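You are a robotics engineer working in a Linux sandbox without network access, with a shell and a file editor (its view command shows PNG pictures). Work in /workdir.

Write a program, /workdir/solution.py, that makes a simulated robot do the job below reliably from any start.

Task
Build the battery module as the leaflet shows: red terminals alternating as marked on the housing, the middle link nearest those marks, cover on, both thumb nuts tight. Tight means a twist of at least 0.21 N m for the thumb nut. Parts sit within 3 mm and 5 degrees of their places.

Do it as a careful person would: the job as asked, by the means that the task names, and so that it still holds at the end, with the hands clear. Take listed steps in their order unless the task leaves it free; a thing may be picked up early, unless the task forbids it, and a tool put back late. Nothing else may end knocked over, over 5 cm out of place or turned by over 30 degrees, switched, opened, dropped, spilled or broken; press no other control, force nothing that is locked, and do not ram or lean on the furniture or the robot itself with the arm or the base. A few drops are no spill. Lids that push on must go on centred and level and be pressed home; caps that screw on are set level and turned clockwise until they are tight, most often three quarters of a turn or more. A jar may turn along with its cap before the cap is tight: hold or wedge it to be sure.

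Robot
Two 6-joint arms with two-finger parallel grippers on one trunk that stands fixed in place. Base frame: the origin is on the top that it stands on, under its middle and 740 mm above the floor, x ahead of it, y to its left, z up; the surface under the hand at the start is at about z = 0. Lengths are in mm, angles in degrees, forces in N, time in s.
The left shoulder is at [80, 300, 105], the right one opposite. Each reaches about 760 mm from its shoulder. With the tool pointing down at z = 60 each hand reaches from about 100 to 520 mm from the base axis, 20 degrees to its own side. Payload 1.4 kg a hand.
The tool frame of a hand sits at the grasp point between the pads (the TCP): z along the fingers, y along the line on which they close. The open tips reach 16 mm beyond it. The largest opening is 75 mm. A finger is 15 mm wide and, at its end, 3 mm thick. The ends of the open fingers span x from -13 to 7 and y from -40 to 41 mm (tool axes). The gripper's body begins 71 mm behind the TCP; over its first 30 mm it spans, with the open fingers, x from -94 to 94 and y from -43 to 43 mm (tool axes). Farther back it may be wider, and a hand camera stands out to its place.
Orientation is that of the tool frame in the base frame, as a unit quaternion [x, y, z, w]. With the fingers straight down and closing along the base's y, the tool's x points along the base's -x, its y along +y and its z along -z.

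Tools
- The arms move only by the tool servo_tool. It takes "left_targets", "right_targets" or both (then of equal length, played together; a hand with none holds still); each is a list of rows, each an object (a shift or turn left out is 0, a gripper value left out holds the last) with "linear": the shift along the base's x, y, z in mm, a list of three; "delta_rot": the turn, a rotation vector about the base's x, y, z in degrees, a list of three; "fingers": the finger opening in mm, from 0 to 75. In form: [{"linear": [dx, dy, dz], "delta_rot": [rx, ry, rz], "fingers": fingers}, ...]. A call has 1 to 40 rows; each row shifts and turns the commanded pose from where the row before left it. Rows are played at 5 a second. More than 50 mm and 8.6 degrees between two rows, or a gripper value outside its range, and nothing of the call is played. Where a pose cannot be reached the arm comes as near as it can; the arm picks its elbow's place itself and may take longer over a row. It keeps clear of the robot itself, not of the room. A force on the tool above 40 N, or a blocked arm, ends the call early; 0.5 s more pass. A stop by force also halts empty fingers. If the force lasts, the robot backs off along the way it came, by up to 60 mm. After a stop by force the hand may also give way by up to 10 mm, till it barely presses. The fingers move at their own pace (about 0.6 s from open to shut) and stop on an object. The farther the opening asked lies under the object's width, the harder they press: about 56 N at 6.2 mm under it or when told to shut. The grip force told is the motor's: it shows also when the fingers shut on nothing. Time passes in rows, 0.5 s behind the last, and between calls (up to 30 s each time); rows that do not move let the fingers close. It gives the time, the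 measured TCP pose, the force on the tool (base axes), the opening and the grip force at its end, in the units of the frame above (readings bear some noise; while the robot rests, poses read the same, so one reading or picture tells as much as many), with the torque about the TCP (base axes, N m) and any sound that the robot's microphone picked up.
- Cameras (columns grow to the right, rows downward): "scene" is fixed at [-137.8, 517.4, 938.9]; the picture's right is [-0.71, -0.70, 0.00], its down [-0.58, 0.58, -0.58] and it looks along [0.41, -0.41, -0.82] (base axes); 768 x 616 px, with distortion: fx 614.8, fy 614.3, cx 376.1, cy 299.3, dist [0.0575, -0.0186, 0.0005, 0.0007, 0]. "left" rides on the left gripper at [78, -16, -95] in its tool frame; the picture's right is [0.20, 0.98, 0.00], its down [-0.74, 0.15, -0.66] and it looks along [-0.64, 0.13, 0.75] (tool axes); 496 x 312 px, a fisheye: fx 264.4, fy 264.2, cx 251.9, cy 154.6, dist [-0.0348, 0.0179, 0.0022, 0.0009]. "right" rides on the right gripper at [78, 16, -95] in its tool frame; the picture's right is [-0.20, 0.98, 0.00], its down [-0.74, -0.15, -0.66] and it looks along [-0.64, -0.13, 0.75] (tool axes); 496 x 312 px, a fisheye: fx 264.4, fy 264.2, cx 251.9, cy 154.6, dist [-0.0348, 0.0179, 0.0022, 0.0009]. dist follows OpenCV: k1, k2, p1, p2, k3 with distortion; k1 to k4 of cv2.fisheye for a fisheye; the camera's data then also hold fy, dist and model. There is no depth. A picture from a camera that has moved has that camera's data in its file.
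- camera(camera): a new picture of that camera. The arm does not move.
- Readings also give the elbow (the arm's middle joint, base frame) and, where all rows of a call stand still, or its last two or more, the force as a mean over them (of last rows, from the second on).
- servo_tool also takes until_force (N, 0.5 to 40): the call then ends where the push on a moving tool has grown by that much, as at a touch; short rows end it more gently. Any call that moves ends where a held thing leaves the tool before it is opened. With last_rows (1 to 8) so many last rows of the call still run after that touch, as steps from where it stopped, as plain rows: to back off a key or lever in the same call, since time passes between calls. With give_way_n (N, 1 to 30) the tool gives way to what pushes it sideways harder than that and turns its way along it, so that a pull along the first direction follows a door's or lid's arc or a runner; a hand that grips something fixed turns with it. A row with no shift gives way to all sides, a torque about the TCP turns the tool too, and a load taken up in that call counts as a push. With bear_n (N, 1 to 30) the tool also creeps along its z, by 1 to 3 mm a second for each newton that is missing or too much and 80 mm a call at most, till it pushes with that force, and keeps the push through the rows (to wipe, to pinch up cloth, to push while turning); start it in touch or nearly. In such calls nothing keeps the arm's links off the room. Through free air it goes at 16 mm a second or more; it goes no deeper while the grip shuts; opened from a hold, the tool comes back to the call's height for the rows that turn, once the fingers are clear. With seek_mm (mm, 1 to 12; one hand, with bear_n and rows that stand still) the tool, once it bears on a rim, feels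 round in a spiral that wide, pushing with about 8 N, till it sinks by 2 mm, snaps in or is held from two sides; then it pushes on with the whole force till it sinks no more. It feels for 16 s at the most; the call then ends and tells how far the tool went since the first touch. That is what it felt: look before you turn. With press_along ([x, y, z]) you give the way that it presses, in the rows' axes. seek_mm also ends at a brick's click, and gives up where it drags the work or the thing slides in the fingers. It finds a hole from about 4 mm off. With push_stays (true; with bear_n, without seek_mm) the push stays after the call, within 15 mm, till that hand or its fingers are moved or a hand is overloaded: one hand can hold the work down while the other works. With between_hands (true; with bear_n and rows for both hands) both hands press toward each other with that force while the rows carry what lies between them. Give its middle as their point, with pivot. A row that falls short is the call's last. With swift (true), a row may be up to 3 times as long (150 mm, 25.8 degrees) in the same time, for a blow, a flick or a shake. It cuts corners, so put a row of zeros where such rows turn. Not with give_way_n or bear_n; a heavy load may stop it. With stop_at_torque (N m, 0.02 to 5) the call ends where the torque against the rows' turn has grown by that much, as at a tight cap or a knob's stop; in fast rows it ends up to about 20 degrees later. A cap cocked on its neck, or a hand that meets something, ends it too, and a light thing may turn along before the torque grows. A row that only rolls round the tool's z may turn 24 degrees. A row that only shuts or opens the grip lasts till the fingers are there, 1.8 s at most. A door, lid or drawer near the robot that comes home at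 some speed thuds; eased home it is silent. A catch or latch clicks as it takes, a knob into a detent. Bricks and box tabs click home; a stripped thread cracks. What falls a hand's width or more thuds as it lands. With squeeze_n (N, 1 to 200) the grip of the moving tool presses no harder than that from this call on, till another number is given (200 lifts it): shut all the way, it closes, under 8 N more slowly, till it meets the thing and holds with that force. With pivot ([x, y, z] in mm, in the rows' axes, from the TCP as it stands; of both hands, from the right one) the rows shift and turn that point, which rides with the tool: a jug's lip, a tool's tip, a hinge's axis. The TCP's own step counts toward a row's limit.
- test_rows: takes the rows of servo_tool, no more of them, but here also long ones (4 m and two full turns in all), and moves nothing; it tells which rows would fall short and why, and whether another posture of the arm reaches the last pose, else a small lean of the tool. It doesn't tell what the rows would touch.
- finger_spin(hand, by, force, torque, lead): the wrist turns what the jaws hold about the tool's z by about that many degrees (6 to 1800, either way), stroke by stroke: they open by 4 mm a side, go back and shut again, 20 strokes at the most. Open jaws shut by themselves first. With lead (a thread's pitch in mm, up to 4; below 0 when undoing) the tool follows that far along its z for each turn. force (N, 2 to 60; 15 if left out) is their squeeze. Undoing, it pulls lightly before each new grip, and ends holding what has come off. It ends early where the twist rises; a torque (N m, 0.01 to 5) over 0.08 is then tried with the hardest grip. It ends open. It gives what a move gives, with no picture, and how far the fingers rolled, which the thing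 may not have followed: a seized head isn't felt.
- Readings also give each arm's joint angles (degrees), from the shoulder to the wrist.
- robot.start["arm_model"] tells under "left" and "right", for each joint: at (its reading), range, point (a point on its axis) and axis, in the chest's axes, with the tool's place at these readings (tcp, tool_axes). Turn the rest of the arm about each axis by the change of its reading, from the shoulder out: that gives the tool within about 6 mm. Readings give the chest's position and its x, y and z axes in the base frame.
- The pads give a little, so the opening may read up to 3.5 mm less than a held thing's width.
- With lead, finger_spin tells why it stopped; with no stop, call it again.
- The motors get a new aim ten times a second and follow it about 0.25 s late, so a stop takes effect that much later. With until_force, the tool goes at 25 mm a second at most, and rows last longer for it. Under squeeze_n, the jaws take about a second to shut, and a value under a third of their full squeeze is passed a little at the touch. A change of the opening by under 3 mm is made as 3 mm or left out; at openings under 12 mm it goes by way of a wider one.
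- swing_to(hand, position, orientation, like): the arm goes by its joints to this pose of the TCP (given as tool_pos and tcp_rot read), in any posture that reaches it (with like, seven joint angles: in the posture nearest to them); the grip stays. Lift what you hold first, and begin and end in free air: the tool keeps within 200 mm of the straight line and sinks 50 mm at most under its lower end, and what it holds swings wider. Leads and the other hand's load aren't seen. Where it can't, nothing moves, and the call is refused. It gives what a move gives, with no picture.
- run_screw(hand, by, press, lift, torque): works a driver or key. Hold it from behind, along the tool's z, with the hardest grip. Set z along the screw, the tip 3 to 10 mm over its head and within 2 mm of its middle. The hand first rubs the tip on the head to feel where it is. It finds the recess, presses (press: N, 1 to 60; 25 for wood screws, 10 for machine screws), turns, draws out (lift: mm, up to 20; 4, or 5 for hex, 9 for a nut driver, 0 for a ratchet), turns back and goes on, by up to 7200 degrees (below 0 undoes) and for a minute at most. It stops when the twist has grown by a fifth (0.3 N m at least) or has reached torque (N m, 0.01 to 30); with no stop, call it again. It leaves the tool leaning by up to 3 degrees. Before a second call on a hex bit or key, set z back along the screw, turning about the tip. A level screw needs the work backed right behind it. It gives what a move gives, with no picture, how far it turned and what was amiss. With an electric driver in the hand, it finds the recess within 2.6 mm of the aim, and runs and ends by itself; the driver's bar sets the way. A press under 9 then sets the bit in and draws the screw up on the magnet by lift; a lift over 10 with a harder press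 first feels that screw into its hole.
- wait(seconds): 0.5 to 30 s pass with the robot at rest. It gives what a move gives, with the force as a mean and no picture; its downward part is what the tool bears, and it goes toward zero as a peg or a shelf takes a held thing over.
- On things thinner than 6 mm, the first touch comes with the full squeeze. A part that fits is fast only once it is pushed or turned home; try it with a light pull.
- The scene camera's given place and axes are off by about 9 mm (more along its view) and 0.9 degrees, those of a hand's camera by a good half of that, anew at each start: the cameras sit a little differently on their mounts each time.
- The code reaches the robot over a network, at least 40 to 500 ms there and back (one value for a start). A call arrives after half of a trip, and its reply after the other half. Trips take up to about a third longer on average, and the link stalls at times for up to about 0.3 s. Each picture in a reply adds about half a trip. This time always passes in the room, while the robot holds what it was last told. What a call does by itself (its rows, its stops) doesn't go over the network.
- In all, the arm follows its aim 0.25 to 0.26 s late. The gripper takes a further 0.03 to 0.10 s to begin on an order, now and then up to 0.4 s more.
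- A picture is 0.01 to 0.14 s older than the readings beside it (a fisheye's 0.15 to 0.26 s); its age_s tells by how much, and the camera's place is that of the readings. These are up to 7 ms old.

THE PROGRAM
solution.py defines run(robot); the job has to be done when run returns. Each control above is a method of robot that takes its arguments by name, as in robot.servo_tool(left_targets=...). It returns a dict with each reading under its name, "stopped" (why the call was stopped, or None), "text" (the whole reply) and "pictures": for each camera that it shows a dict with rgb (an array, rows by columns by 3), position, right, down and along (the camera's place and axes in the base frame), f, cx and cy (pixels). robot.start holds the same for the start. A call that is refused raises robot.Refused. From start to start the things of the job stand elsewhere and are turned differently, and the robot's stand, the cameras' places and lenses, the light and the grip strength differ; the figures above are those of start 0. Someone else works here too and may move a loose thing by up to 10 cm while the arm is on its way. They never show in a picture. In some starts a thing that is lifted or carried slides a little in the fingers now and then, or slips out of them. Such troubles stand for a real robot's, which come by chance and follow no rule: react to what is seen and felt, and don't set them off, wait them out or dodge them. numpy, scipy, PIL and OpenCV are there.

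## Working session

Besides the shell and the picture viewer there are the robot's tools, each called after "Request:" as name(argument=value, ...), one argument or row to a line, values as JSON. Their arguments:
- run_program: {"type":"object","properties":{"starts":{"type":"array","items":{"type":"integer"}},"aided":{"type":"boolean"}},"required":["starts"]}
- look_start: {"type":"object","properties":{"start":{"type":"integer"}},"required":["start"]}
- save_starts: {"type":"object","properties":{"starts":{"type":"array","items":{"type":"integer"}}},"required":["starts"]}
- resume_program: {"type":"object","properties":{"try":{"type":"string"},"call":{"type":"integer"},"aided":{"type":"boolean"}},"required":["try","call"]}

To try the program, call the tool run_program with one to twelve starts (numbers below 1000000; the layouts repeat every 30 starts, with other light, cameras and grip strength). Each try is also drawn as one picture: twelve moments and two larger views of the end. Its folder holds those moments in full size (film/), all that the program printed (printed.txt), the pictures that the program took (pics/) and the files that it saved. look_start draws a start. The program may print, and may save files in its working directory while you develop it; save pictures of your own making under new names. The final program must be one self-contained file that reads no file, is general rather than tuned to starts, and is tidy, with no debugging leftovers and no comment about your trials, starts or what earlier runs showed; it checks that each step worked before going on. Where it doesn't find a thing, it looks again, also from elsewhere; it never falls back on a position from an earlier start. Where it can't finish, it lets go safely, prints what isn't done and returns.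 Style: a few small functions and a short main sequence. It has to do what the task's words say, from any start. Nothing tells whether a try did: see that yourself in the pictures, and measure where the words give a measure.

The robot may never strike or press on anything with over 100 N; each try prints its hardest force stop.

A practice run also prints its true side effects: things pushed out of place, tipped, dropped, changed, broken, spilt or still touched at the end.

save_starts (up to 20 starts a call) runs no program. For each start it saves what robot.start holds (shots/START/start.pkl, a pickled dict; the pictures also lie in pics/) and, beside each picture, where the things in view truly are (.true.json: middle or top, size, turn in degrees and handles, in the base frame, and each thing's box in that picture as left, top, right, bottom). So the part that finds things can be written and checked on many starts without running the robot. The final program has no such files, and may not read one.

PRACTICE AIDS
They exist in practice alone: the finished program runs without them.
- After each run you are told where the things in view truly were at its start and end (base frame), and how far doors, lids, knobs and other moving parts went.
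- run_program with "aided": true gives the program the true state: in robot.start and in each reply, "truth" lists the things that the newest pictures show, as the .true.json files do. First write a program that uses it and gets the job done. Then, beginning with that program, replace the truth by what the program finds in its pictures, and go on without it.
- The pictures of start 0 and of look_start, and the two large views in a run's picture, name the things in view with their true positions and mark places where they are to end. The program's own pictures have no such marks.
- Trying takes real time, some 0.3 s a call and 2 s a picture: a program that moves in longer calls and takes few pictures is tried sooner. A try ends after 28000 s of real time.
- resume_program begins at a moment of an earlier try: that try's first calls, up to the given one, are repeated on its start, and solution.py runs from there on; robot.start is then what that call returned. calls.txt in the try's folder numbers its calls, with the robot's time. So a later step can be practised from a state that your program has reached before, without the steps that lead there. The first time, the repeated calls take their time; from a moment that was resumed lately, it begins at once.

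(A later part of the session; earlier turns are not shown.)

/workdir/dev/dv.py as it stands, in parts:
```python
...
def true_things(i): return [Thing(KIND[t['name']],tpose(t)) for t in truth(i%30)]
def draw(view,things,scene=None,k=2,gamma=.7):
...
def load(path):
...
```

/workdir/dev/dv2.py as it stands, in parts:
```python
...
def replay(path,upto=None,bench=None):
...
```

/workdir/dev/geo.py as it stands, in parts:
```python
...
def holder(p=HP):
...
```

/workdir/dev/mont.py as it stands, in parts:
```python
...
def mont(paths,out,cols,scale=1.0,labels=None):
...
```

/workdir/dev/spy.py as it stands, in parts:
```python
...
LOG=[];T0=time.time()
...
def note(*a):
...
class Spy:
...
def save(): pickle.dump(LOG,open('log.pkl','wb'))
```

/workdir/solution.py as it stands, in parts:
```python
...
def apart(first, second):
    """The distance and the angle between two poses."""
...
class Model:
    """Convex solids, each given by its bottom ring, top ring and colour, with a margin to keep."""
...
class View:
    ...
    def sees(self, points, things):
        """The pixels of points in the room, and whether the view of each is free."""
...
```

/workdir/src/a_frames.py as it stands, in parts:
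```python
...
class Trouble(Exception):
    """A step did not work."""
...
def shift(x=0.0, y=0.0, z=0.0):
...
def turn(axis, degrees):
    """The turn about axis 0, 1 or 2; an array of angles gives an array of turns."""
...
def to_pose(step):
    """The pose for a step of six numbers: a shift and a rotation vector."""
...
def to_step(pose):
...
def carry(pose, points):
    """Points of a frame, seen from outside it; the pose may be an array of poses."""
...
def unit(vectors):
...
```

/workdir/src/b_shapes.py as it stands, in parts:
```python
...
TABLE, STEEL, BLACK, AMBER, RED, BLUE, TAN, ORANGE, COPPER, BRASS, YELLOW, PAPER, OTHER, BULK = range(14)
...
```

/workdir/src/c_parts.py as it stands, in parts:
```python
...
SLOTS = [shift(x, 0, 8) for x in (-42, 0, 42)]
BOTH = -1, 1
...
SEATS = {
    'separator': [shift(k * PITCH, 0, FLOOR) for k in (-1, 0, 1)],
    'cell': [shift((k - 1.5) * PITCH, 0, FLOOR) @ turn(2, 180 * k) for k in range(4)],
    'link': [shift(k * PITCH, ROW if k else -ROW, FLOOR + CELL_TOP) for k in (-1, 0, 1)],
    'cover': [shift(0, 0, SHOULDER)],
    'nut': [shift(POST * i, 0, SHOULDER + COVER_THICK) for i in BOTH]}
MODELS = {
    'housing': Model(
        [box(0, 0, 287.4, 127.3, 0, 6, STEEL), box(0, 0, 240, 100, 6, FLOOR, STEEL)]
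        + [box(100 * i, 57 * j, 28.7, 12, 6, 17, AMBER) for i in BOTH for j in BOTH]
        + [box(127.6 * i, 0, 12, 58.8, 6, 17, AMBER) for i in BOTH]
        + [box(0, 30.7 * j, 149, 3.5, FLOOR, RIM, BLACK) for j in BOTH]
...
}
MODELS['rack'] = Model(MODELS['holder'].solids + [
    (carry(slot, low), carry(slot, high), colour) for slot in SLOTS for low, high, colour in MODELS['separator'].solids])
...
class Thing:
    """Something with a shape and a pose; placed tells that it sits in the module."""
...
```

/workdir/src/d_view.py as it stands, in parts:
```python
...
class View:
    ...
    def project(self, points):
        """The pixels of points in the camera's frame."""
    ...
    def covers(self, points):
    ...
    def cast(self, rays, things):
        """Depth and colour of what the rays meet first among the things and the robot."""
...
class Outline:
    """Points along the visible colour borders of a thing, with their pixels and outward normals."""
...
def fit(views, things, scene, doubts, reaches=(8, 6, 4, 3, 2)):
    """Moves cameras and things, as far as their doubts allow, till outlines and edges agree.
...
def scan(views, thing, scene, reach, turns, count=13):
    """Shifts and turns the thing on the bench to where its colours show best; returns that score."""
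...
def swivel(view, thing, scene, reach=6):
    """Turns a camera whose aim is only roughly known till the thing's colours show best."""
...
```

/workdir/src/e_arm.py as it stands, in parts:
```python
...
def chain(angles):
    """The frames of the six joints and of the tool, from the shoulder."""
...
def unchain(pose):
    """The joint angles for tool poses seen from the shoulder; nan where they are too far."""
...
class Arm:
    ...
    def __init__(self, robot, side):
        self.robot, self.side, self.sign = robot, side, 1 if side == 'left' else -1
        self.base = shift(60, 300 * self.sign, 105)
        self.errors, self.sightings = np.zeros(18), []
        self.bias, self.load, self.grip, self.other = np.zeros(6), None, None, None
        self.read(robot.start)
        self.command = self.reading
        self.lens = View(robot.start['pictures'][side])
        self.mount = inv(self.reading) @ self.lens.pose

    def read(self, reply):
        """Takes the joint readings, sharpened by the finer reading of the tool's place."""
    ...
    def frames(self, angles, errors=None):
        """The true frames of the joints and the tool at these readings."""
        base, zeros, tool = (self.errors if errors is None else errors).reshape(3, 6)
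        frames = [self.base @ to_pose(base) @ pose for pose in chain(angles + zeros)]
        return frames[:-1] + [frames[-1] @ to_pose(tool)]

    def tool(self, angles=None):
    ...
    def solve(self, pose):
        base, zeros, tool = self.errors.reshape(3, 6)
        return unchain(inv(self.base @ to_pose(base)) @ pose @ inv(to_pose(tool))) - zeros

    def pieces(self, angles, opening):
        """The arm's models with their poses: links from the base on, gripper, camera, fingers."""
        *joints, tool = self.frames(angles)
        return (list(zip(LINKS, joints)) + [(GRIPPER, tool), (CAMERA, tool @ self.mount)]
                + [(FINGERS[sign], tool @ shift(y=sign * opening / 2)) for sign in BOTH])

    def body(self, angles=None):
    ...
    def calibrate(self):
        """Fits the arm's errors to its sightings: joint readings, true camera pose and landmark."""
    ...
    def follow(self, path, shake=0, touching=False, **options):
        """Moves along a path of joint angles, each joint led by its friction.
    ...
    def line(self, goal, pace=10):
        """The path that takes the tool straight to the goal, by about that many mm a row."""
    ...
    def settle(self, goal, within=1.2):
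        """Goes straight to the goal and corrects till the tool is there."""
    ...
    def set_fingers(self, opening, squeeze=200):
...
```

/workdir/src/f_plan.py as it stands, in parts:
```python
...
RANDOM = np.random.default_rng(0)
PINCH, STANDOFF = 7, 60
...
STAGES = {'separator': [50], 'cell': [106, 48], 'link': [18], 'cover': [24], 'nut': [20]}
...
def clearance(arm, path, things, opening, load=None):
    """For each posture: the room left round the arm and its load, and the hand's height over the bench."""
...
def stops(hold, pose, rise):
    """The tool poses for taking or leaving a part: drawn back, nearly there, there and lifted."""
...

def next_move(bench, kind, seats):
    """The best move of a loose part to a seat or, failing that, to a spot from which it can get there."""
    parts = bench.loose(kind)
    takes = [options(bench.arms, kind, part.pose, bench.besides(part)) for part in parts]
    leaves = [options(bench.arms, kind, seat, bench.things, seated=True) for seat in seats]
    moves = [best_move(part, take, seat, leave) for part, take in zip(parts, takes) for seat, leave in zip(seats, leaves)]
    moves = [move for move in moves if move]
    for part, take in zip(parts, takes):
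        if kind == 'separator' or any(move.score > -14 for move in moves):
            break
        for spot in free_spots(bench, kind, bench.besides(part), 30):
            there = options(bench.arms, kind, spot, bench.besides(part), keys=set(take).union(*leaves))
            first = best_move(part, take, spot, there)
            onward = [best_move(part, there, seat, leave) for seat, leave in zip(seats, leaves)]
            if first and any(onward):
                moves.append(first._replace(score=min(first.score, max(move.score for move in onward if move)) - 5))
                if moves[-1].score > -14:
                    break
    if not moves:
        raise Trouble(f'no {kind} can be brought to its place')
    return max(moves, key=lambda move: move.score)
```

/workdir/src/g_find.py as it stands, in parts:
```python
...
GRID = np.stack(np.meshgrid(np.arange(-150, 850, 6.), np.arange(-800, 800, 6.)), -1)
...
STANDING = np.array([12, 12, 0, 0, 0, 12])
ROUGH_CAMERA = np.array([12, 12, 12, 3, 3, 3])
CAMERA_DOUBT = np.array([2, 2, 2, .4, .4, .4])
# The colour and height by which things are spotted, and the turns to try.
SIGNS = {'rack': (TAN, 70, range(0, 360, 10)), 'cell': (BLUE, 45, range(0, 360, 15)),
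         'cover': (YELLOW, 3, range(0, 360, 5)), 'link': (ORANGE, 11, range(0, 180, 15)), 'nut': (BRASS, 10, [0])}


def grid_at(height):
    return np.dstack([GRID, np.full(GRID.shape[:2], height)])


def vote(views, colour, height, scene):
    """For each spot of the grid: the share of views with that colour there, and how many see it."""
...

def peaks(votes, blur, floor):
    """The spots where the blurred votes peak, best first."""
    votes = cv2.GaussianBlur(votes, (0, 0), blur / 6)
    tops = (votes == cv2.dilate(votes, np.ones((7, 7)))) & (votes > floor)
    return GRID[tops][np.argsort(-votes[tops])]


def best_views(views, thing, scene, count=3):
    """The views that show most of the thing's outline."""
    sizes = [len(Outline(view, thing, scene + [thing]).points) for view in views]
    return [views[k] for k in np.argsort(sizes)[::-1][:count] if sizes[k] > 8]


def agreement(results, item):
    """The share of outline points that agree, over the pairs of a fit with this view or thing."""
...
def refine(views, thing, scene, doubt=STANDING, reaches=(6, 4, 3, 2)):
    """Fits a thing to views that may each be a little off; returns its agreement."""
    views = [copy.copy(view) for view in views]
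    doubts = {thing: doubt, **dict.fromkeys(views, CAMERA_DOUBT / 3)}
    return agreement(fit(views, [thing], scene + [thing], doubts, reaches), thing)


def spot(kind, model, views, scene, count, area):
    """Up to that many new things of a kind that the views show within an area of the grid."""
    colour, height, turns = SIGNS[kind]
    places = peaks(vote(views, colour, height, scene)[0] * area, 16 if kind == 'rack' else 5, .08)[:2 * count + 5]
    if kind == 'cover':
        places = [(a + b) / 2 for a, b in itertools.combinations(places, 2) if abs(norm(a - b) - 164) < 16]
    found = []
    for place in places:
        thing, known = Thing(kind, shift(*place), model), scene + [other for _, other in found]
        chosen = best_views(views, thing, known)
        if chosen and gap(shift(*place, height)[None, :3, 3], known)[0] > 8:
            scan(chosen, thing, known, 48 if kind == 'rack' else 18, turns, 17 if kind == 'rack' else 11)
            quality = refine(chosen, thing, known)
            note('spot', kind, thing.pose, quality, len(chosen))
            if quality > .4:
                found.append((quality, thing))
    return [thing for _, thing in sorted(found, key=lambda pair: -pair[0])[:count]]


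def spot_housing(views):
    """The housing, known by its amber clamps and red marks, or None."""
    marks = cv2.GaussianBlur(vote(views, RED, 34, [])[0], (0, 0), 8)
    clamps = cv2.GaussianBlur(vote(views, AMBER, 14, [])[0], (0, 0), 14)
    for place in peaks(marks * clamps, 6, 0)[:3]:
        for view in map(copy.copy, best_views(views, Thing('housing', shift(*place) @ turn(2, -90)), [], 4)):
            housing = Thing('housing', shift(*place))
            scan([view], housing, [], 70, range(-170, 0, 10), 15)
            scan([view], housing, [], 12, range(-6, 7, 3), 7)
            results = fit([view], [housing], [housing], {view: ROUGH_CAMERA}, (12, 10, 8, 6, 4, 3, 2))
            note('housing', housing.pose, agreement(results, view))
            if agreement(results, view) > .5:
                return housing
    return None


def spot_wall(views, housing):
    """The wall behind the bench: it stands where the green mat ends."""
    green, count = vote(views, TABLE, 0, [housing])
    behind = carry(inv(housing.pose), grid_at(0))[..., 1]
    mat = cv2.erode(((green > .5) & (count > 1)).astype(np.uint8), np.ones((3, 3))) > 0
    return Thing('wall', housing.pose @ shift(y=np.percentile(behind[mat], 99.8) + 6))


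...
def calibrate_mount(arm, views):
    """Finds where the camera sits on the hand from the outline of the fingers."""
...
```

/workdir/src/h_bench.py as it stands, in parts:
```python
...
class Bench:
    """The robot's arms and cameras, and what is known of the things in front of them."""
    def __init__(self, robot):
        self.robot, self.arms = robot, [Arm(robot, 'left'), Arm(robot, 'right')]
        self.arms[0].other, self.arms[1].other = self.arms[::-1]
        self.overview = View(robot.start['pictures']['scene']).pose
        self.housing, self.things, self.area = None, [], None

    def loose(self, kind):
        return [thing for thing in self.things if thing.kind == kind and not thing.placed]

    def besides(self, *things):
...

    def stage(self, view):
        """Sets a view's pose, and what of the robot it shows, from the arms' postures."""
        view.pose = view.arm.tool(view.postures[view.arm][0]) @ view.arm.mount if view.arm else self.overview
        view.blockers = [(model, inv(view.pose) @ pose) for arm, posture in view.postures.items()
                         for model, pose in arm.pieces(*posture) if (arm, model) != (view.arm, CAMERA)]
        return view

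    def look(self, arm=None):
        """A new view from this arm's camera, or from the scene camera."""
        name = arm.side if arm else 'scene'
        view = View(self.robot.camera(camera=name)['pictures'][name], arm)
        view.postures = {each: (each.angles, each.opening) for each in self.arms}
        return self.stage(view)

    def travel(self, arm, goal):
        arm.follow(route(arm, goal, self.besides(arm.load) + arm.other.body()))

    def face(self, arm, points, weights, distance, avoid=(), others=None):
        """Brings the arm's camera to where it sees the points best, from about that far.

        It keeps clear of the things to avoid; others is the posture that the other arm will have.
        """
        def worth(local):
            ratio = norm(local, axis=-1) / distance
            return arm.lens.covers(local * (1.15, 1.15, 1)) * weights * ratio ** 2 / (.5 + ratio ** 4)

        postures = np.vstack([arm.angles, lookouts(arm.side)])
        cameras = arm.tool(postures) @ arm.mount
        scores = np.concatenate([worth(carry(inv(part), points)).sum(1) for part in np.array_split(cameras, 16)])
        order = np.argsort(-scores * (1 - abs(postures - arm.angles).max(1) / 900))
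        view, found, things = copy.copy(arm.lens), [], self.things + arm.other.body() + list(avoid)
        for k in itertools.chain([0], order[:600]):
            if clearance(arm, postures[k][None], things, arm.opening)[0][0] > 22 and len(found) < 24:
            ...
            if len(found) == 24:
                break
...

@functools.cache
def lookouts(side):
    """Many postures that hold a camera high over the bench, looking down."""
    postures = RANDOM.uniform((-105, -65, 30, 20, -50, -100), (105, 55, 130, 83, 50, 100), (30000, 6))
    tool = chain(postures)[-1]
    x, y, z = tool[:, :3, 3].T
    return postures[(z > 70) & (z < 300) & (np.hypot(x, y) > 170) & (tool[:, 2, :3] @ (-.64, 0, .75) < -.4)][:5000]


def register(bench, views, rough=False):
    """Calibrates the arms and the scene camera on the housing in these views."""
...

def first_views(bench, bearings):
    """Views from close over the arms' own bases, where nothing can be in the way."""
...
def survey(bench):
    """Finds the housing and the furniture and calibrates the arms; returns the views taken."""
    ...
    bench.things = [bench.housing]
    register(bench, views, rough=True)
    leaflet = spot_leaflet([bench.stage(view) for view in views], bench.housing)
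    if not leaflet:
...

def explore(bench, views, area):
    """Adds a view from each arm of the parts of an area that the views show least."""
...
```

View /workdir/dev/a.png

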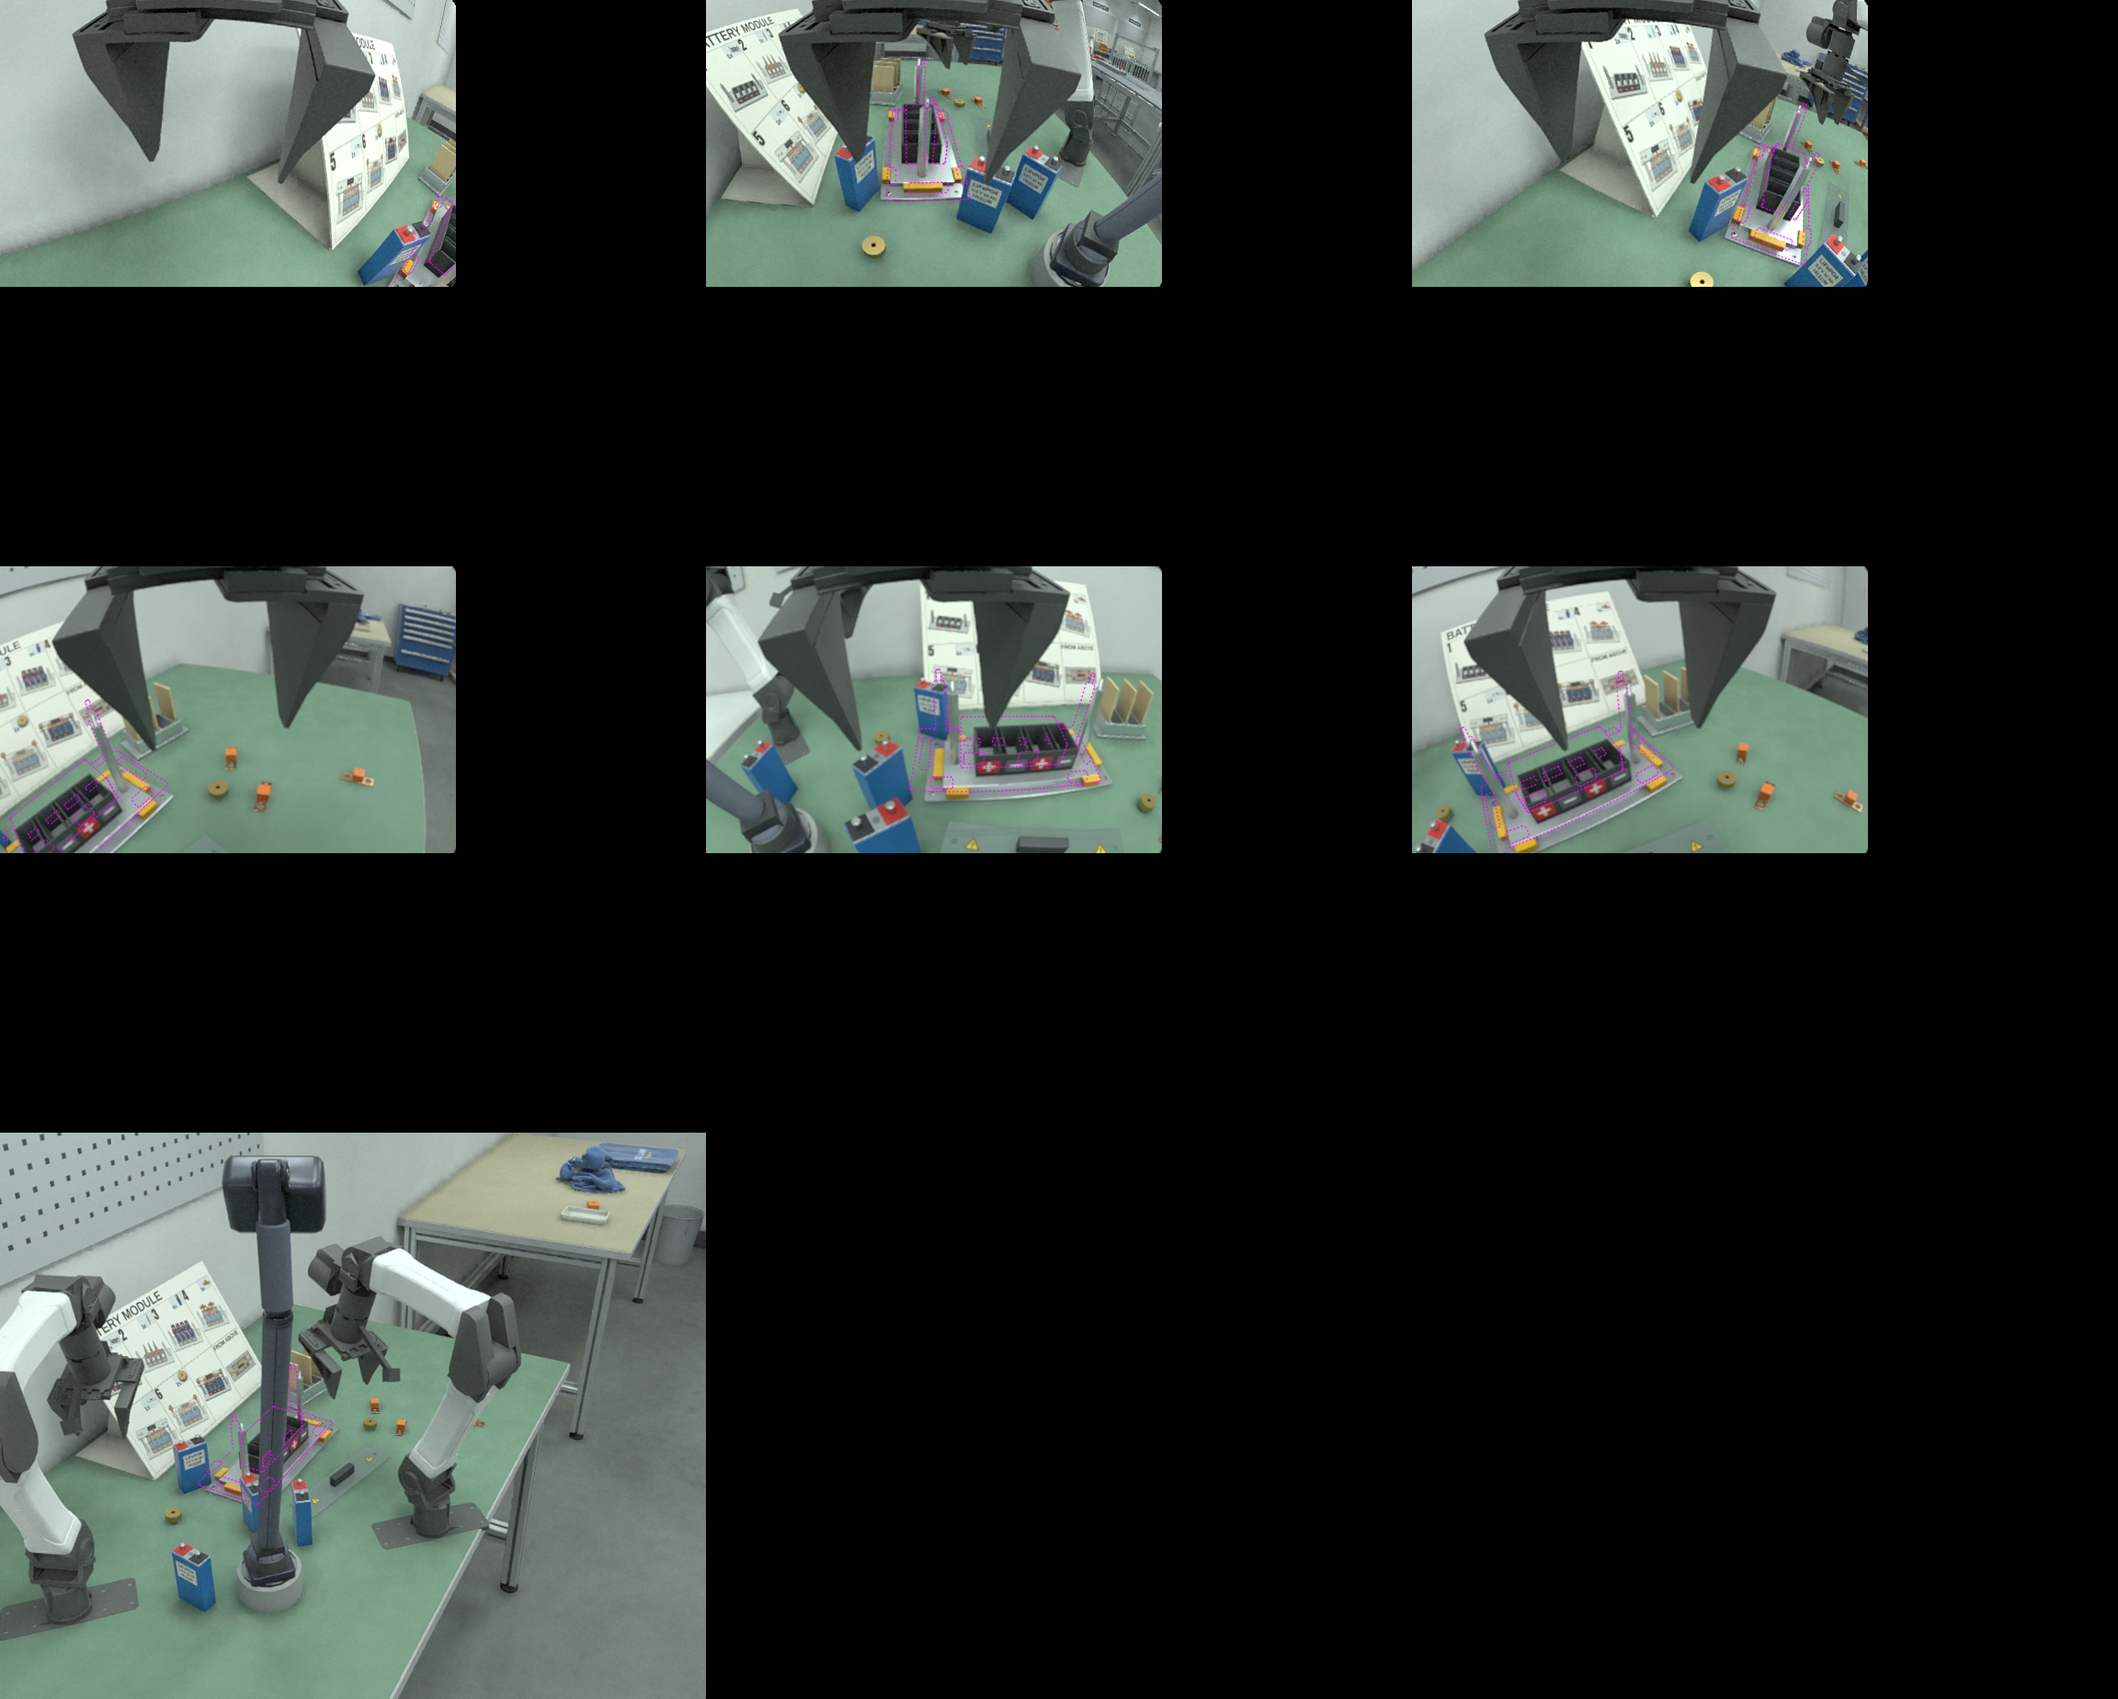

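```bash
cd /workdir/src; cat > ../dev/ed.py <<'E'
def sub(f,a,b,n=1):
    f='/workdir/src/'+f;s=open(f).read(); assert a in s,(f,a); open(f,'w').write(s.replace(a,b) if n==0 else s.replace(a,b,n))
def between(f,a,b,new):
    f='/workdir/src/'+f;s=open(f).read();i=s.index(a);j=s.index(b,i+1) if b else len(s);open(f,'w').write(s[:i]+new+s[j:])
E
cd ../dev; python3 - <<'E'
from ed import *
between('g_find.py','def peaks','def best_views','''def peaks(votes, blur, marks):
    """The spots, best first, round which the blurred votes show these marks at some turn."""
    votes, match = np.log(cv2.GaussianBlur(votes, (0, 0), blur / 6) + .02), -np.inf
    for offsets in np.round(carry(turn(2, np.arange(0, 180, 4)), marks) / 6).astype(int):
        match = np.maximum(match, np.mean([np.roll(votes, -offset[:2], (1, 0)) for offset in offsets], axis=0))
    tops = (match == cv2.dilate(match, np.ones((7, 7)))) & (match > np.log(.045))
    return GRID[tops][np.argsort(-match[tops])]


''')
between('g_find.py','# The colour and height','def grid_at','''# The colour and height by which things are spotted, and the turns to try.
SIGNS = {'rack': (TAN, 70, range(0, 360, 10)), 'cell': (BLUE, 45, range(0, 360, 15)),
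         'cover': (YELLOW, 3, range(0, 360, 5)), 'link': (ORANGE, 11, range(0, 180, 15)), 'nut': (BRASS, 10, [0])}
MARKS = {'housing': [(100 * i, 57 * j, 0) for i in BOTH for j in BOTH] + [(128 * i, 0, 0) for i in BOTH],
         'cover': [(82 * i, 0, 0) for i in BOTH]}


''')
between('g_find.py','    places = peaks(vote(views, colour','        thing, known =','''    votes, found = vote(views, colour, height, scene)[0] * area, []
    for place in peaks(votes, 16 if kind == 'rack' else 5, MARKS.get(kind, [(0, 0, 0)]))[:2 * count + 4]:
''')
between('g_find.py','def spot_housing','def spot_wall','''def spot_housing(views):
    """The housing, known by its amber clamps, or None."""
    for place in peaks(vote(views, AMBER, 14, [])[0], 12, MARKS['housing'])[:3]:
        for view in map(copy.copy, best_views(views, Thing('housing', shift(*place) @ turn(2, -90)), [], 4)):
            housing = Thing('housing', shift(*place))
            scan([view], housing, [], 50, range(-180, 1, 10), 13)
            scan([view], housing, [], 12, range(-6, 7, 3), 7)
            results = fit([view], [housing], [housing], {view: ROUGH_CAMERA}, (12, 10, 8, 6, 4, 3, 2))
            note('housing', housing.pose, agreement(results, view))
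            if agreement(results, view) > .5:
                return housing
    return None


''')
between('h_bench.py','def register','def first_views','''def sightings(bench, views, rough=False):
    """The views that show the housing well, each with the camera's pose that this tells."""
    found = []
    for view in views:
        if len(Outline(view, bench.housing, bench.things).points) > 100:
            moved = copy.copy(view)
            if rough:
                swivel(moved, bench.housing, bench.things)
            results = fit([moved], [bench.housing], bench.things, {moved: ROUGH_CAMERA}, (10, 8, 6, 4, 3, 2))
            note('register', view.arm and view.arm.side, agreement(results, moved), inv(view.pose) @ moved.pose)
            if agreement(results, moved) > .45:
                found.append((view, moved.pose))
    return found


def register(bench, views, rough=False):
    """Calibrates the arms and the scene camera on the housing in these views."""
    for view, pose in sightings(bench, views, rough):
        if view.arm:
            view.arm.sightings.append((view.postures[view.arm][0], pose, bench.housing.pose))
            view.arm.calibrate()
        else:
            bench.overview = pose


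''')
sub('h_bench.py','''    register(bench, views, rough=True)
''','''    steps = [to_step(view.pose @ inv(pose) @ bench.housing.pose) for view, pose in sightings(bench, views, True)]
    bench.housing.pose = to_pose(np.mean(steps, axis=0) * (1, 1, 0, 0, 0, 1))
    register(bench, views, rough=True)
''')
between('h_bench.py','    def face','@functools.cache','''    def face(self, arm, points, weights, distance, plan=None):
        """Brings the arm's camera to a new place where it sees the points well, from about that far.

        With a plan (postures that the other arm will take) it keeps out of their way, sees past the
        last of them, and may stay where it is.
        """
        def worth(local):
            ratio = norm(local, axis=-1) / distance
            return arm.lens.covers(local * (1.15, 1.15, 1)) * weights * ratio ** 2 / (.5 + ratio ** 4)

        postures, others = np.vstack([arm.angles, lookouts()]), [arm.other.angles, *(plan or [])]
        cameras = arm.tool(postures) @ arm.mount
        scores = np.concatenate([worth(carry(inv(part), points)).sum(1) for part in np.array_split(cameras, 16)])
        liking = 1 - abs(postures - arm.angles).max(1) / 900
        for place in [] if plan else arm.places[-8:]:
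            liking *= np.clip(norm(cameras[:, :3, 3] - place, axis=1) / 90, .1, 1)
        liking[0] *= 1.2
        view, found = copy.copy(arm.lens), []
        things = self.things + [piece for angles in others for piece in arm.other.body(angles)]
        for k in [0, *np.argsort(-scores * liking)[:800]]:
            if len(found) < 24 and clearance(arm, postures[k][None], things, arm.opening)[0][0] > 22:
                view.arm, view.postures = arm, {arm: (postures[k], arm.opening), arm.other: (others[-1], 30)}
                local = carry(inv(self.stage(view).pose), points)
                free = view.cast(unit(local), self.things)[0] > norm(local, axis=1) - 25
                found.append(((worth(local) * free).sum() * liking[k], k))
        for _, k in sorted(found, reverse=True)[:4]:
            with contextlib.suppress(Trouble):
                return self.travel(arm, postures[k]) if k else None
        raise Trouble(f'the {arm.side} arm finds no place to look from')


''')
sub('h_bench.py','def lookouts(side):','def lookouts():')
sub('h_bench.py','(30000, 6))','(60000, 6))')
sub('h_bench.py',' < -.4)][:5000]',' < -.4)]')
sub('h_bench.py','''        return self.stage(view)

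    def travel''','''        if arm:
            arm.places.append((arm.tool() @ arm.mount)[:3, 3])
        return self.stage(view)

    def travel''')
sub('e_arm.py','self.errors, self.sightings = np.zeros(18), []','self.errors, self.sightings, self.places = np.zeros(18), [], []')
E
cat > t17.py <<'E'
from dv2 import *
for st in (20,0,6):
    b,V=replay('../runs/010_start%d/log.pkl'%st,14)
    for a in b.arms: calibrate_mount(a,[v for v in V if v.arm is a])
    V=[b.stage(v) for v in V]
    print(peaks(vote(V, AMBER, 14, [])[0], 12, MARKS['housing'])[:3].tolist())
    b.housing=spot_housing(V);b.things=[b.housing]
    steps = [to_step(view.pose @ inv(pose) @ b.housing.pose) for view, pose in sightings(b, V, True)]
    print(np.mean(steps,0),[to_step(t.pose) for t in true_things(st) if t.kind=='housing'])
E
python3 t17.py | grep -v register
cat > t18.py <<'E'
from dv2 import *
b,V=replay('../runs/010_start0/log.pkl')
for a in b.arms: calibrate_mount(a,[v for v in V[:7] if v.arm is a])
T=true_things(0);b.housing=[t for t in T if t.kind=='housing'][0];b.things=[b.housing]
V=[b.stage(v) for v in V]
_n=note;note=lambda *a:0
register(b,V[:7],True);V=[b.stage(v) for v in V];register(b,V[7:]);V=[b.stage(v) for v in V]
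R=Thing('rack',[t for t in T if t.kind=='holder'][0].pose);ch=best_views(V,R,b.things,4);ims=[]
for v in ch:
    r=copy.copy(R);q=refine([v],r,b.things);print(q,to_step(inv(R.pose)@r.pose))
    im=draw(v,[r],k=4);c=v.project(carry(inv(v.pose)@r.pose,[0,0,50]))[0];c=((v.size-c) if v.fisheye else c)*4;x,y=np.clip(c.astype(int)-(300,280),0,None);ims.append(im[y:y+560,x:x+600])
mont(ims,'a.png',2)
E
python3 t18.py
```

```text
[[324.0, -92.0]]
housing [ 319.7 -112.7    0.    -0.     0.   -46. ] 0.69
[333.02 -96.8  -10.89  -1.18   1.13 -44.61] [array([334., -90.,   0.,   0.,   0., -45.])]
[[366.0, 94.0], [258.0, -110.0], [294.0, -128.0]]
housing [362.  94.   0.  -0.   0. -90.] 0.73
[370.94  98.11  -4.54  -0.79   0.59 -90.6 ] [array([373., 100.,   0.,   0.,   0., -90.])]
[[390.0, 160.0], [186.0, 88.0], [198.0, 52.0]]
housing [ 406.7  155.7    0.    -0.    -0.  -130. ] 0.68
[ 398.96  162.08   -1.38   -2.02    0.93 -133.63] [array([ 405.,  161.,    0.,   -0.,   -0., -135.])]
register left 0.72 [-2.6 -3.8 -4.3 -1.9  1.8 -0.4]
register left 0.72 [-11.1  -5.7   1.4  -1.9   2.4   0.3]
register left 0.73 [-7.2 -4.4 -2.6 -1.9  2.   0. ]
register right 0.76 [-1.9 -2.4 -5.2 -1.5  0.2  0.4]
register right 0.8 [ 7.2 -3.3 -3.7 -0.5 -0.5  0.1]
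register right 0.72 [ 4.1 -2.2 -7.9 -0.9 -0.5  0.2]
register None 0.8 [ 0.1  0.  -5.  -0.1  0.3 -0.5]
register left 0.85 [ 0.9 -0.6  0.1 -0.3  0.5 -0.2]
register left 0.77 [ 0.5 -2.5 -0.9  0.2 -0.1  0.1]
register left 0.84 [-0.2 -3.4  2.3 -0.2  0.1  0.2]
register right 0.75 [ 2.9 -3.9  4.6 -0.2  0.  -0.5]
register right 0.74 [ 3.9 -4.5  4.9 -0.3 -0.1 -0.5]
register right 0.75 [ 3.1 -4.4  4.9 -0.3 -0.  -0.6]
0.4916915028036466 [-0.29  5.8   0.    0.   -0.   -0.13]
0.574422216868525 [-2.53  6.13  0.    0.   -0.    0.58]
0.6021253713825134 [ 0.14  3.69  0.    0.   -0.   -0.02]
0.6314259045089092 [ 1.41  5.31  0.   -0.   -0.   -0.73]
```

View /workdir/dev/a.png

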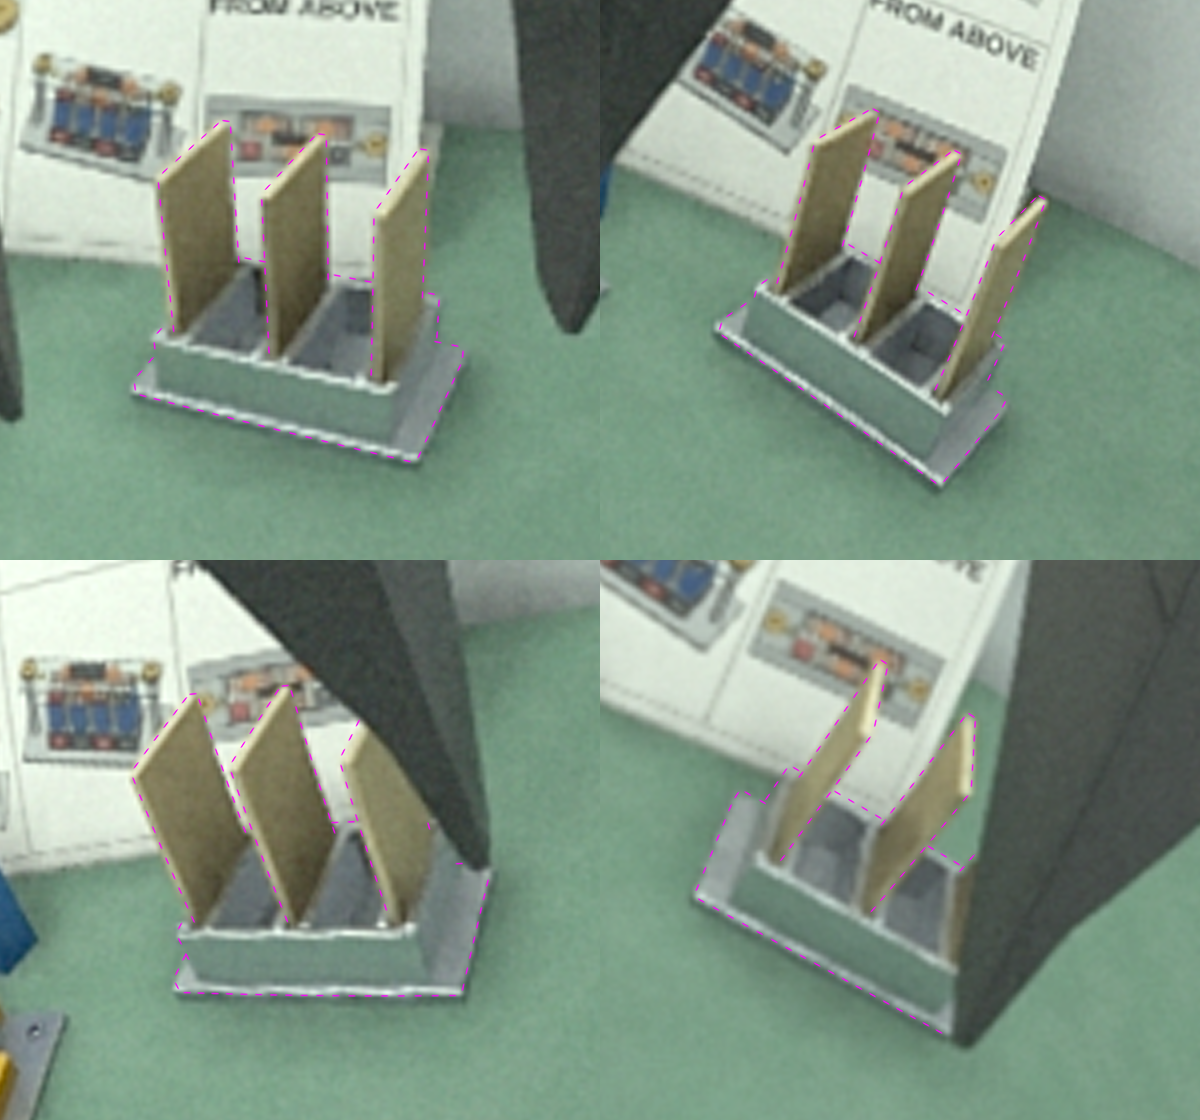

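```bash
cd /workdir/dev; python3 - <<'E'
from ed import *
sub('g_find.py','CAMERA_DOUBT / 3','CAMERA_DOUBT')
sub('g_find.py',"SIGNS = {'rack'","SIGNS = {'holder'")
sub('g_find.py',"kind == 'rack'","kind == 'holder'",0)
sub('g_find.py',"if quality > .4:","if quality > .37:")
between('c_parts.py',"MODELS['rack']","\n# Cuts","")
sub('e_arm.py','''        self.bias, self.load,''','''        self.drift = np.eye(4)
        self.bias, self.load,''')
sub('e_arm.py','frames = [self.base @ to_pose(base) @ pose for pose in chain(angles + zeros)]','''shoulder = self.drift @ self.base @ to_pose(base)
        frames = [shoulder @ pose for pose in chain(angles + zeros)]''')
sub('e_arm.py','unchain(inv(self.base @ to_pose(base))','unchain(inv(self.drift @ self.base @ to_pose(base))')
sub('e_arm.py','''    def pieces(''','''    def anchor(self, view=None):
        """Takes what a fitted view tells of the hand's true pose, for small moves; no view forgets it."""
        self.drift = view.pose @ inv(self.tool() @ self.mount) @ self.drift if view else np.eye(4)

    def pieces(''')
sub('h_bench.py','''        self.housing, self.things, self.area = None, [], None
''','''        self.housing, self.things, self.area = None, [], None
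        self.lost = [Thing('holder', shift())] + [Thing('separator', slot) for slot in SLOTS]
        self.lost += [Thing(kind, shift()) for kind, seats in SEATS.items() for _ in seats if kind != 'separator']
''')
sub('h_bench.py','''    def stage(''','''    def lose(self, thing):
        """Forgets where a thing is; the holder and its separators move as one."""
        group = self.loose('holder') + self.loose('separator')
        group = group if thing in group else [thing]
        self.things, self.lost = self.besides(*group), self.lost + group

    def stage(''')
sub('h_bench.py','''    def travel(self, arm, goal):
''','''    def travel(self, arm, goal):
        arm.anchor()
''')
between('h_bench.py','def explore',None,'''def recognise(bench, views, area):
    """Takes those of the lost things that the views show within an area back among the known ones."""
    for kind in SIGNS:
        lost = [thing for thing in bench.lost if thing.kind == kind]
        if not lost:
            continue
        riders = [thing for thing in bench.lost if thing.kind == 'separator' and kind == 'holder']
        slots = [inv(lost[0].pose) @ rider.pose for rider in riders]
        model = Model(MODELS[kind].solids + [(carry(slot, low), carry(slot, high), colour) for slot in slots
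                                             for low, high, colour in MODELS['separator'].solids])
        for thing, found in zip(lost, spot(kind, model, views, bench.things, len(lost), area)):
            for each, slot in zip([thing] + riders, [np.eye(4)] + slots):
                each.pose = found.pose @ slot
                bench.lost.remove(each)
                bench.things.append(each)


def explore(bench, arm, views, area):
    """A view of what the views show least of an area, and of spots that have a lost thing's colour."""
    points, seen, hints = grid_at(20)[::3, ::3][area[::3, ::3]], 0, 0
    for view in views:
        seen += view.sees(points[None], bench.things)[1][0] / (1 + (norm(points - view.pose[:3, 3], axis=1) / 550) ** 4)
    for kind in {thing.kind for thing in bench.lost} & set(SIGNS) if views else ():
        hints += cv2.blur(vote(views, *SIGNS[kind][:2], bench.things)[0], (3, 3))[::3, ::3][area[::3, ::3]] ** 2
    weights = np.exp(-1.5 * seen) + 100 * hints + np.zeros(len(points))
    chosen = RANDOM.choice(len(points), 400, p=weights / weights.sum())
    bench.face(arm, points[chosen], 1, 330)
    return bench.look(arm)


def search(bench, views, area):
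    """Looks from one place after another till no thing is lost."""
    for attempt in range(12):
        area = area if attempt < 5 else bench.area
        if views:
            recognise(bench, views, area)
        if not bench.lost:
            return
        middle = GRID[area].mean(0)
        for arm in bench.arms:
            if attempt > 1 or norm(middle - arm.base[:2, 3]) < 620:
                views = views[-18:] + [explore(bench, arm, views, area)]
    raise Trouble('not in sight: ' + ', '.join(thing.kind for thing in bench.lost))


''')
sub('f_plan.py',"def next_move(bench, kind, seats):","def next_move(bench, kind, seats):")
open('/workdir/src/i_work.py','w').write('''# ---------------------------------------------------------------- handling parts

# How freely each part sits in the module, and in the holder.
PLAY = {'housing': np.zeros(6), 'separator': np.array([.5, 1, 0, .7, 1.5, .7]), 'cell': np.array([.7, .9, 0, .3, .3, 1]),
        'link': np.array([1, 1, 0, 0, 0, 2]), 'cover': np.array([1.2, 1.2, 0, 0, 0, .6]), 'nut': np.array([.3, .3, 1, 0, 0, 0])}


def locate(bench, arm, part):
    """Looks at a loose part from close by and anchors the hand to it."""
    view, others = bench.look(arm), bench.besides(part)
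    start = part.pose
    scan([view], part, others, 8, (-4, 0, 4), 9)
    doubt = np.array([6, 6, 0, .5, 1.5, 4]) if part.kind == 'separator' else STANDING
    results = fit([view], [part], bench.things, {view: CAMERA_DOUBT, part: doubt})
    note('locate', part.kind, results[view, part], inv(start) @ part.pose, inv(arm.tool() @ arm.mount) @ view.pose)
    if agreement(results, part) < .3:
        part.pose = start
        bench.lose(part)
        raise Trouble(f'the {part.kind} is no longer where it was')
    arm.anchor(view)


def pick(bench, arm, part, hold):
    """Takes a loose part and lifts it clear."""
    arm.set_fingers(hold.opening)
    bench.travel(arm, arm.solve(part.pose @ hold.pose @ shift(z=-STANDOFF)))
    for back, within in (22, 3), (0, 1.2):
        locate(bench, arm, part)
        arm.settle(part.pose @ hold.pose @ shift(z=-back), within)
    arm.set_fingers(0)
    note('gripped', arm.opening, arm.reply[arm.side + '_grasp_force'], inv(part.pose @ hold.pose) @ arm.tool())
    if not hold.width - 3.8 < arm.opening < hold.width + 2:
        raise Trouble(f'the {part.kind} is not between the fingers')
    arm.load, arm.grip = part, inv(hold.pose)
    arm.follow(arm.line(shift(z=min(STAGES[part.kind][0], 40)) @ arm.tool(), 8))
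    arm.anchor()


def measure(bench, arm, part, doubt, reaches=(12, 8, 6, 4, 3, 2)):
    """Fits a part at the module to the views from both hands; returns its agreement."""
    views = [bench.look(arm), bench.look(arm.other)]
    module = [copy.copy(thing) for thing in bench.besides(part) if thing.placed or thing is bench.housing]
    scene = [thing for thing in bench.besides(part, bench.housing) if not thing.placed] + module + [part]
    doubts = {part: doubt, **{thing: PLAY[thing.kind] for thing in module}, **dict.fromkeys(views, CAMERA_DOUBT)}
    start = part.pose
    results = fit(views, module + [part], scene, doubts, reaches)
    note('measure', part.kind, [tuple(np.round(results[v, t]).astype(int).tolist()) for v in views for t in (part, module[0])], inv(start) @ part.pose, *[inv(v.arm.tool() @ v.arm.mount) @ v.pose for v in views])
    for view in views:
        view.arm.anchor(view)
    return agreement(results, part)


def line_up(bench, arm, goal):
    """Brings the held part to the goal and corrects till the cameras show it there."""
    closing = abs(inv(arm.grip)[:3, 1])
    for _ in range(4):
        arm.settle(goal @ inv(arm.grip), .9)
        if measure(bench, arm, arm.load, np.r_[4 - 2 * closing, 1 + 3 * closing]) < .3:
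            raise Trouble(f'the {arm.load.kind} does not show in the hand')
        arm.grip = inv(arm.tool()) @ arm.load.pose
        miss = to_step(inv(goal) @ arm.load.pose)
        note('miss', miss)
        if norm(miss[:2]) < 2 and norm(miss[3:]) < 1.5:
            return


def lower(arm, goal):
    """Lets the held part down to the goal; returns how far it stays above it."""
    arm.follow(arm.line(shift(z=-2) @ goal @ inv(arm.grip), 3), shake=10, touching=True)
    miss = to_step(inv(goal) @ arm.load.pose)
    note('lowered', miss, arm.reply[arm.side + '_contact_force'])
    return miss[2]


def let_go(arm, hold):
    """Opens the hand a little and draws it back."""
    arm.set_fingers(hold.width + 10)
    arm.load = None
    arm.follow(arm.line(arm.tool() @ shift(z=-STANDOFF), 8))


def insert(bench, arm, hold, seat):
    """Puts the held part into its seat in the module."""
    part = arm.load
    bench.travel(arm, arm.solve(shift(z=STAGES[part.kind][0] + 10) @ seat @ inv(arm.grip)))
    for attempt in range(4):
        for height in STAGES[part.kind][-1 if attempt else 0:]:
            line_up(bench, arm, shift(z=height) @ seat)
        arm.settle(shift(z=height) @ seat @ inv(arm.grip), .7)
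        if lower(arm, shift(z=hold.drop) @ seat) < 3:
            break
    else:
        raise Trouble(f'the {part.kind} does not go into its place')
    let_go(arm, hold)
    part.pose = seat
    quality = measure(bench, arm, part, np.array([2, 2, 3, 2, 2, 2]), (8, 6, 4, 3, 2))
    note('placed', quality, inv(seat) @ part.pose)
    part.placed = True


def set_down(bench, arm, hold, spot):
    """Stands the held part on the bench."""
    part = arm.load
    bench.travel(arm, arm.solve(shift(z=40) @ spot @ inv(arm.grip)))
    arm.settle(shift(z=15) @ spot @ inv(arm.grip), 2)
    lower(arm, shift(z=-2) @ spot)
    part.pose = spot
    let_go(arm, hold)


def watch(bench, move):
    """Sends the other arm to where it is out of the move's way and sees the part arrive."""
    arm, part = move.arm, move.thing
    rise = STAGES[part.kind][-1]
    plan = arm.solve(np.vstack([stops(move.hold, part.pose, 40)[[0, 2]], stops(move.hold, move.goal, rise)[[0, 2, 3]]]))
    plan = [*plan[:2], (plan[0] + plan[2]) / 2, *plan[2:]]
    points = [carry(shift(z=rise + 12) @ move.goal, part.model.skin), carry(bench.housing.pose, bench.housing.model.skin)]
    points = np.vstack([each[RANDOM.choice(len(each), 80)] for each in points])
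    bench.face(arm.other, points, 1, 250, plan)


def assemble(bench, kind):
    """Brings all parts of a kind into their seats."""
    seats = [bench.housing.pose @ seat for seat in SEATS[kind]]
    for _ in range(4 * len(seats) + 2):
        seats = [seat for seat in seats if all(apart(seat, thing.pose)[0] > 8 for thing in bench.things if thing.placed)]
        if not seats:
            return
        for arm in bench.arms:
            arm.anchor()
        move = next_move(bench, kind, seats)
        seated = any(apart(seat, move.goal)[0] < 1 for seat in seats)
        note('MOVE', kind, move.arm.side, move.hold.key, move.hold.drop, move.score, move.thing.pose, move.goal, seated)
        watch(bench, move)
        pick(bench, move.arm, move.thing, move.hold)
        (insert if seated else set_down)(bench, move.arm, move.hold, move.goal)
        checkpoint(bench)
    raise Trouble(f'not every {kind} is in its place')


''')
E
cat >> spy.py <<'E'
def checkpoint(bench):
    R=bench.robot;bench.robot=None
    for a in bench.arms: a.robot=None
    def pack(t): return dict(kind=t.kind,pose=t.pose,placed=t.placed)
    d=dict(things=[pack(t) for t in bench.things],lost=[pack(t) for t in bench.lost],overview=bench.overview,area=bench.area,
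      arms=[{k:getattr(a,k) for k in('errors','sightings','places','bias','command','mount','angles','opening','reading','drift','grip')}|{'gain':a.lens.gain,'load':bench.things.index(a.load) if a.load else None} for a in bench.arms])
    pickle.dump(d,open('ck%d.pkl'%(len(LOG)-1),'wb'));note('checkpoint')
    bench.robot=R
    for a in bench.arms: a.robot=R
E
cat > x4.py <<'E'
def run(robot):
    robot=Spy(robot)
    try:
        bench=Bench(robot)
        search(bench,survey(bench),bench.area)
        checkpoint(bench)
        for kind in list(SEATS)[:4]: assemble(bench,kind)
    except Trouble as e: print('TROUBLE',e);note('TROUBLE',e)
    finally:
        save();print('real',time.time()-T0)
E
python3 build.py spy.py x4.py; python3 -c "import ast;ast.parse(open('../solution.py').read())"; python3 -m pyflakes ../solution.py 2>&1 | head
```

```text
python3.13: No module named pyflakes
```

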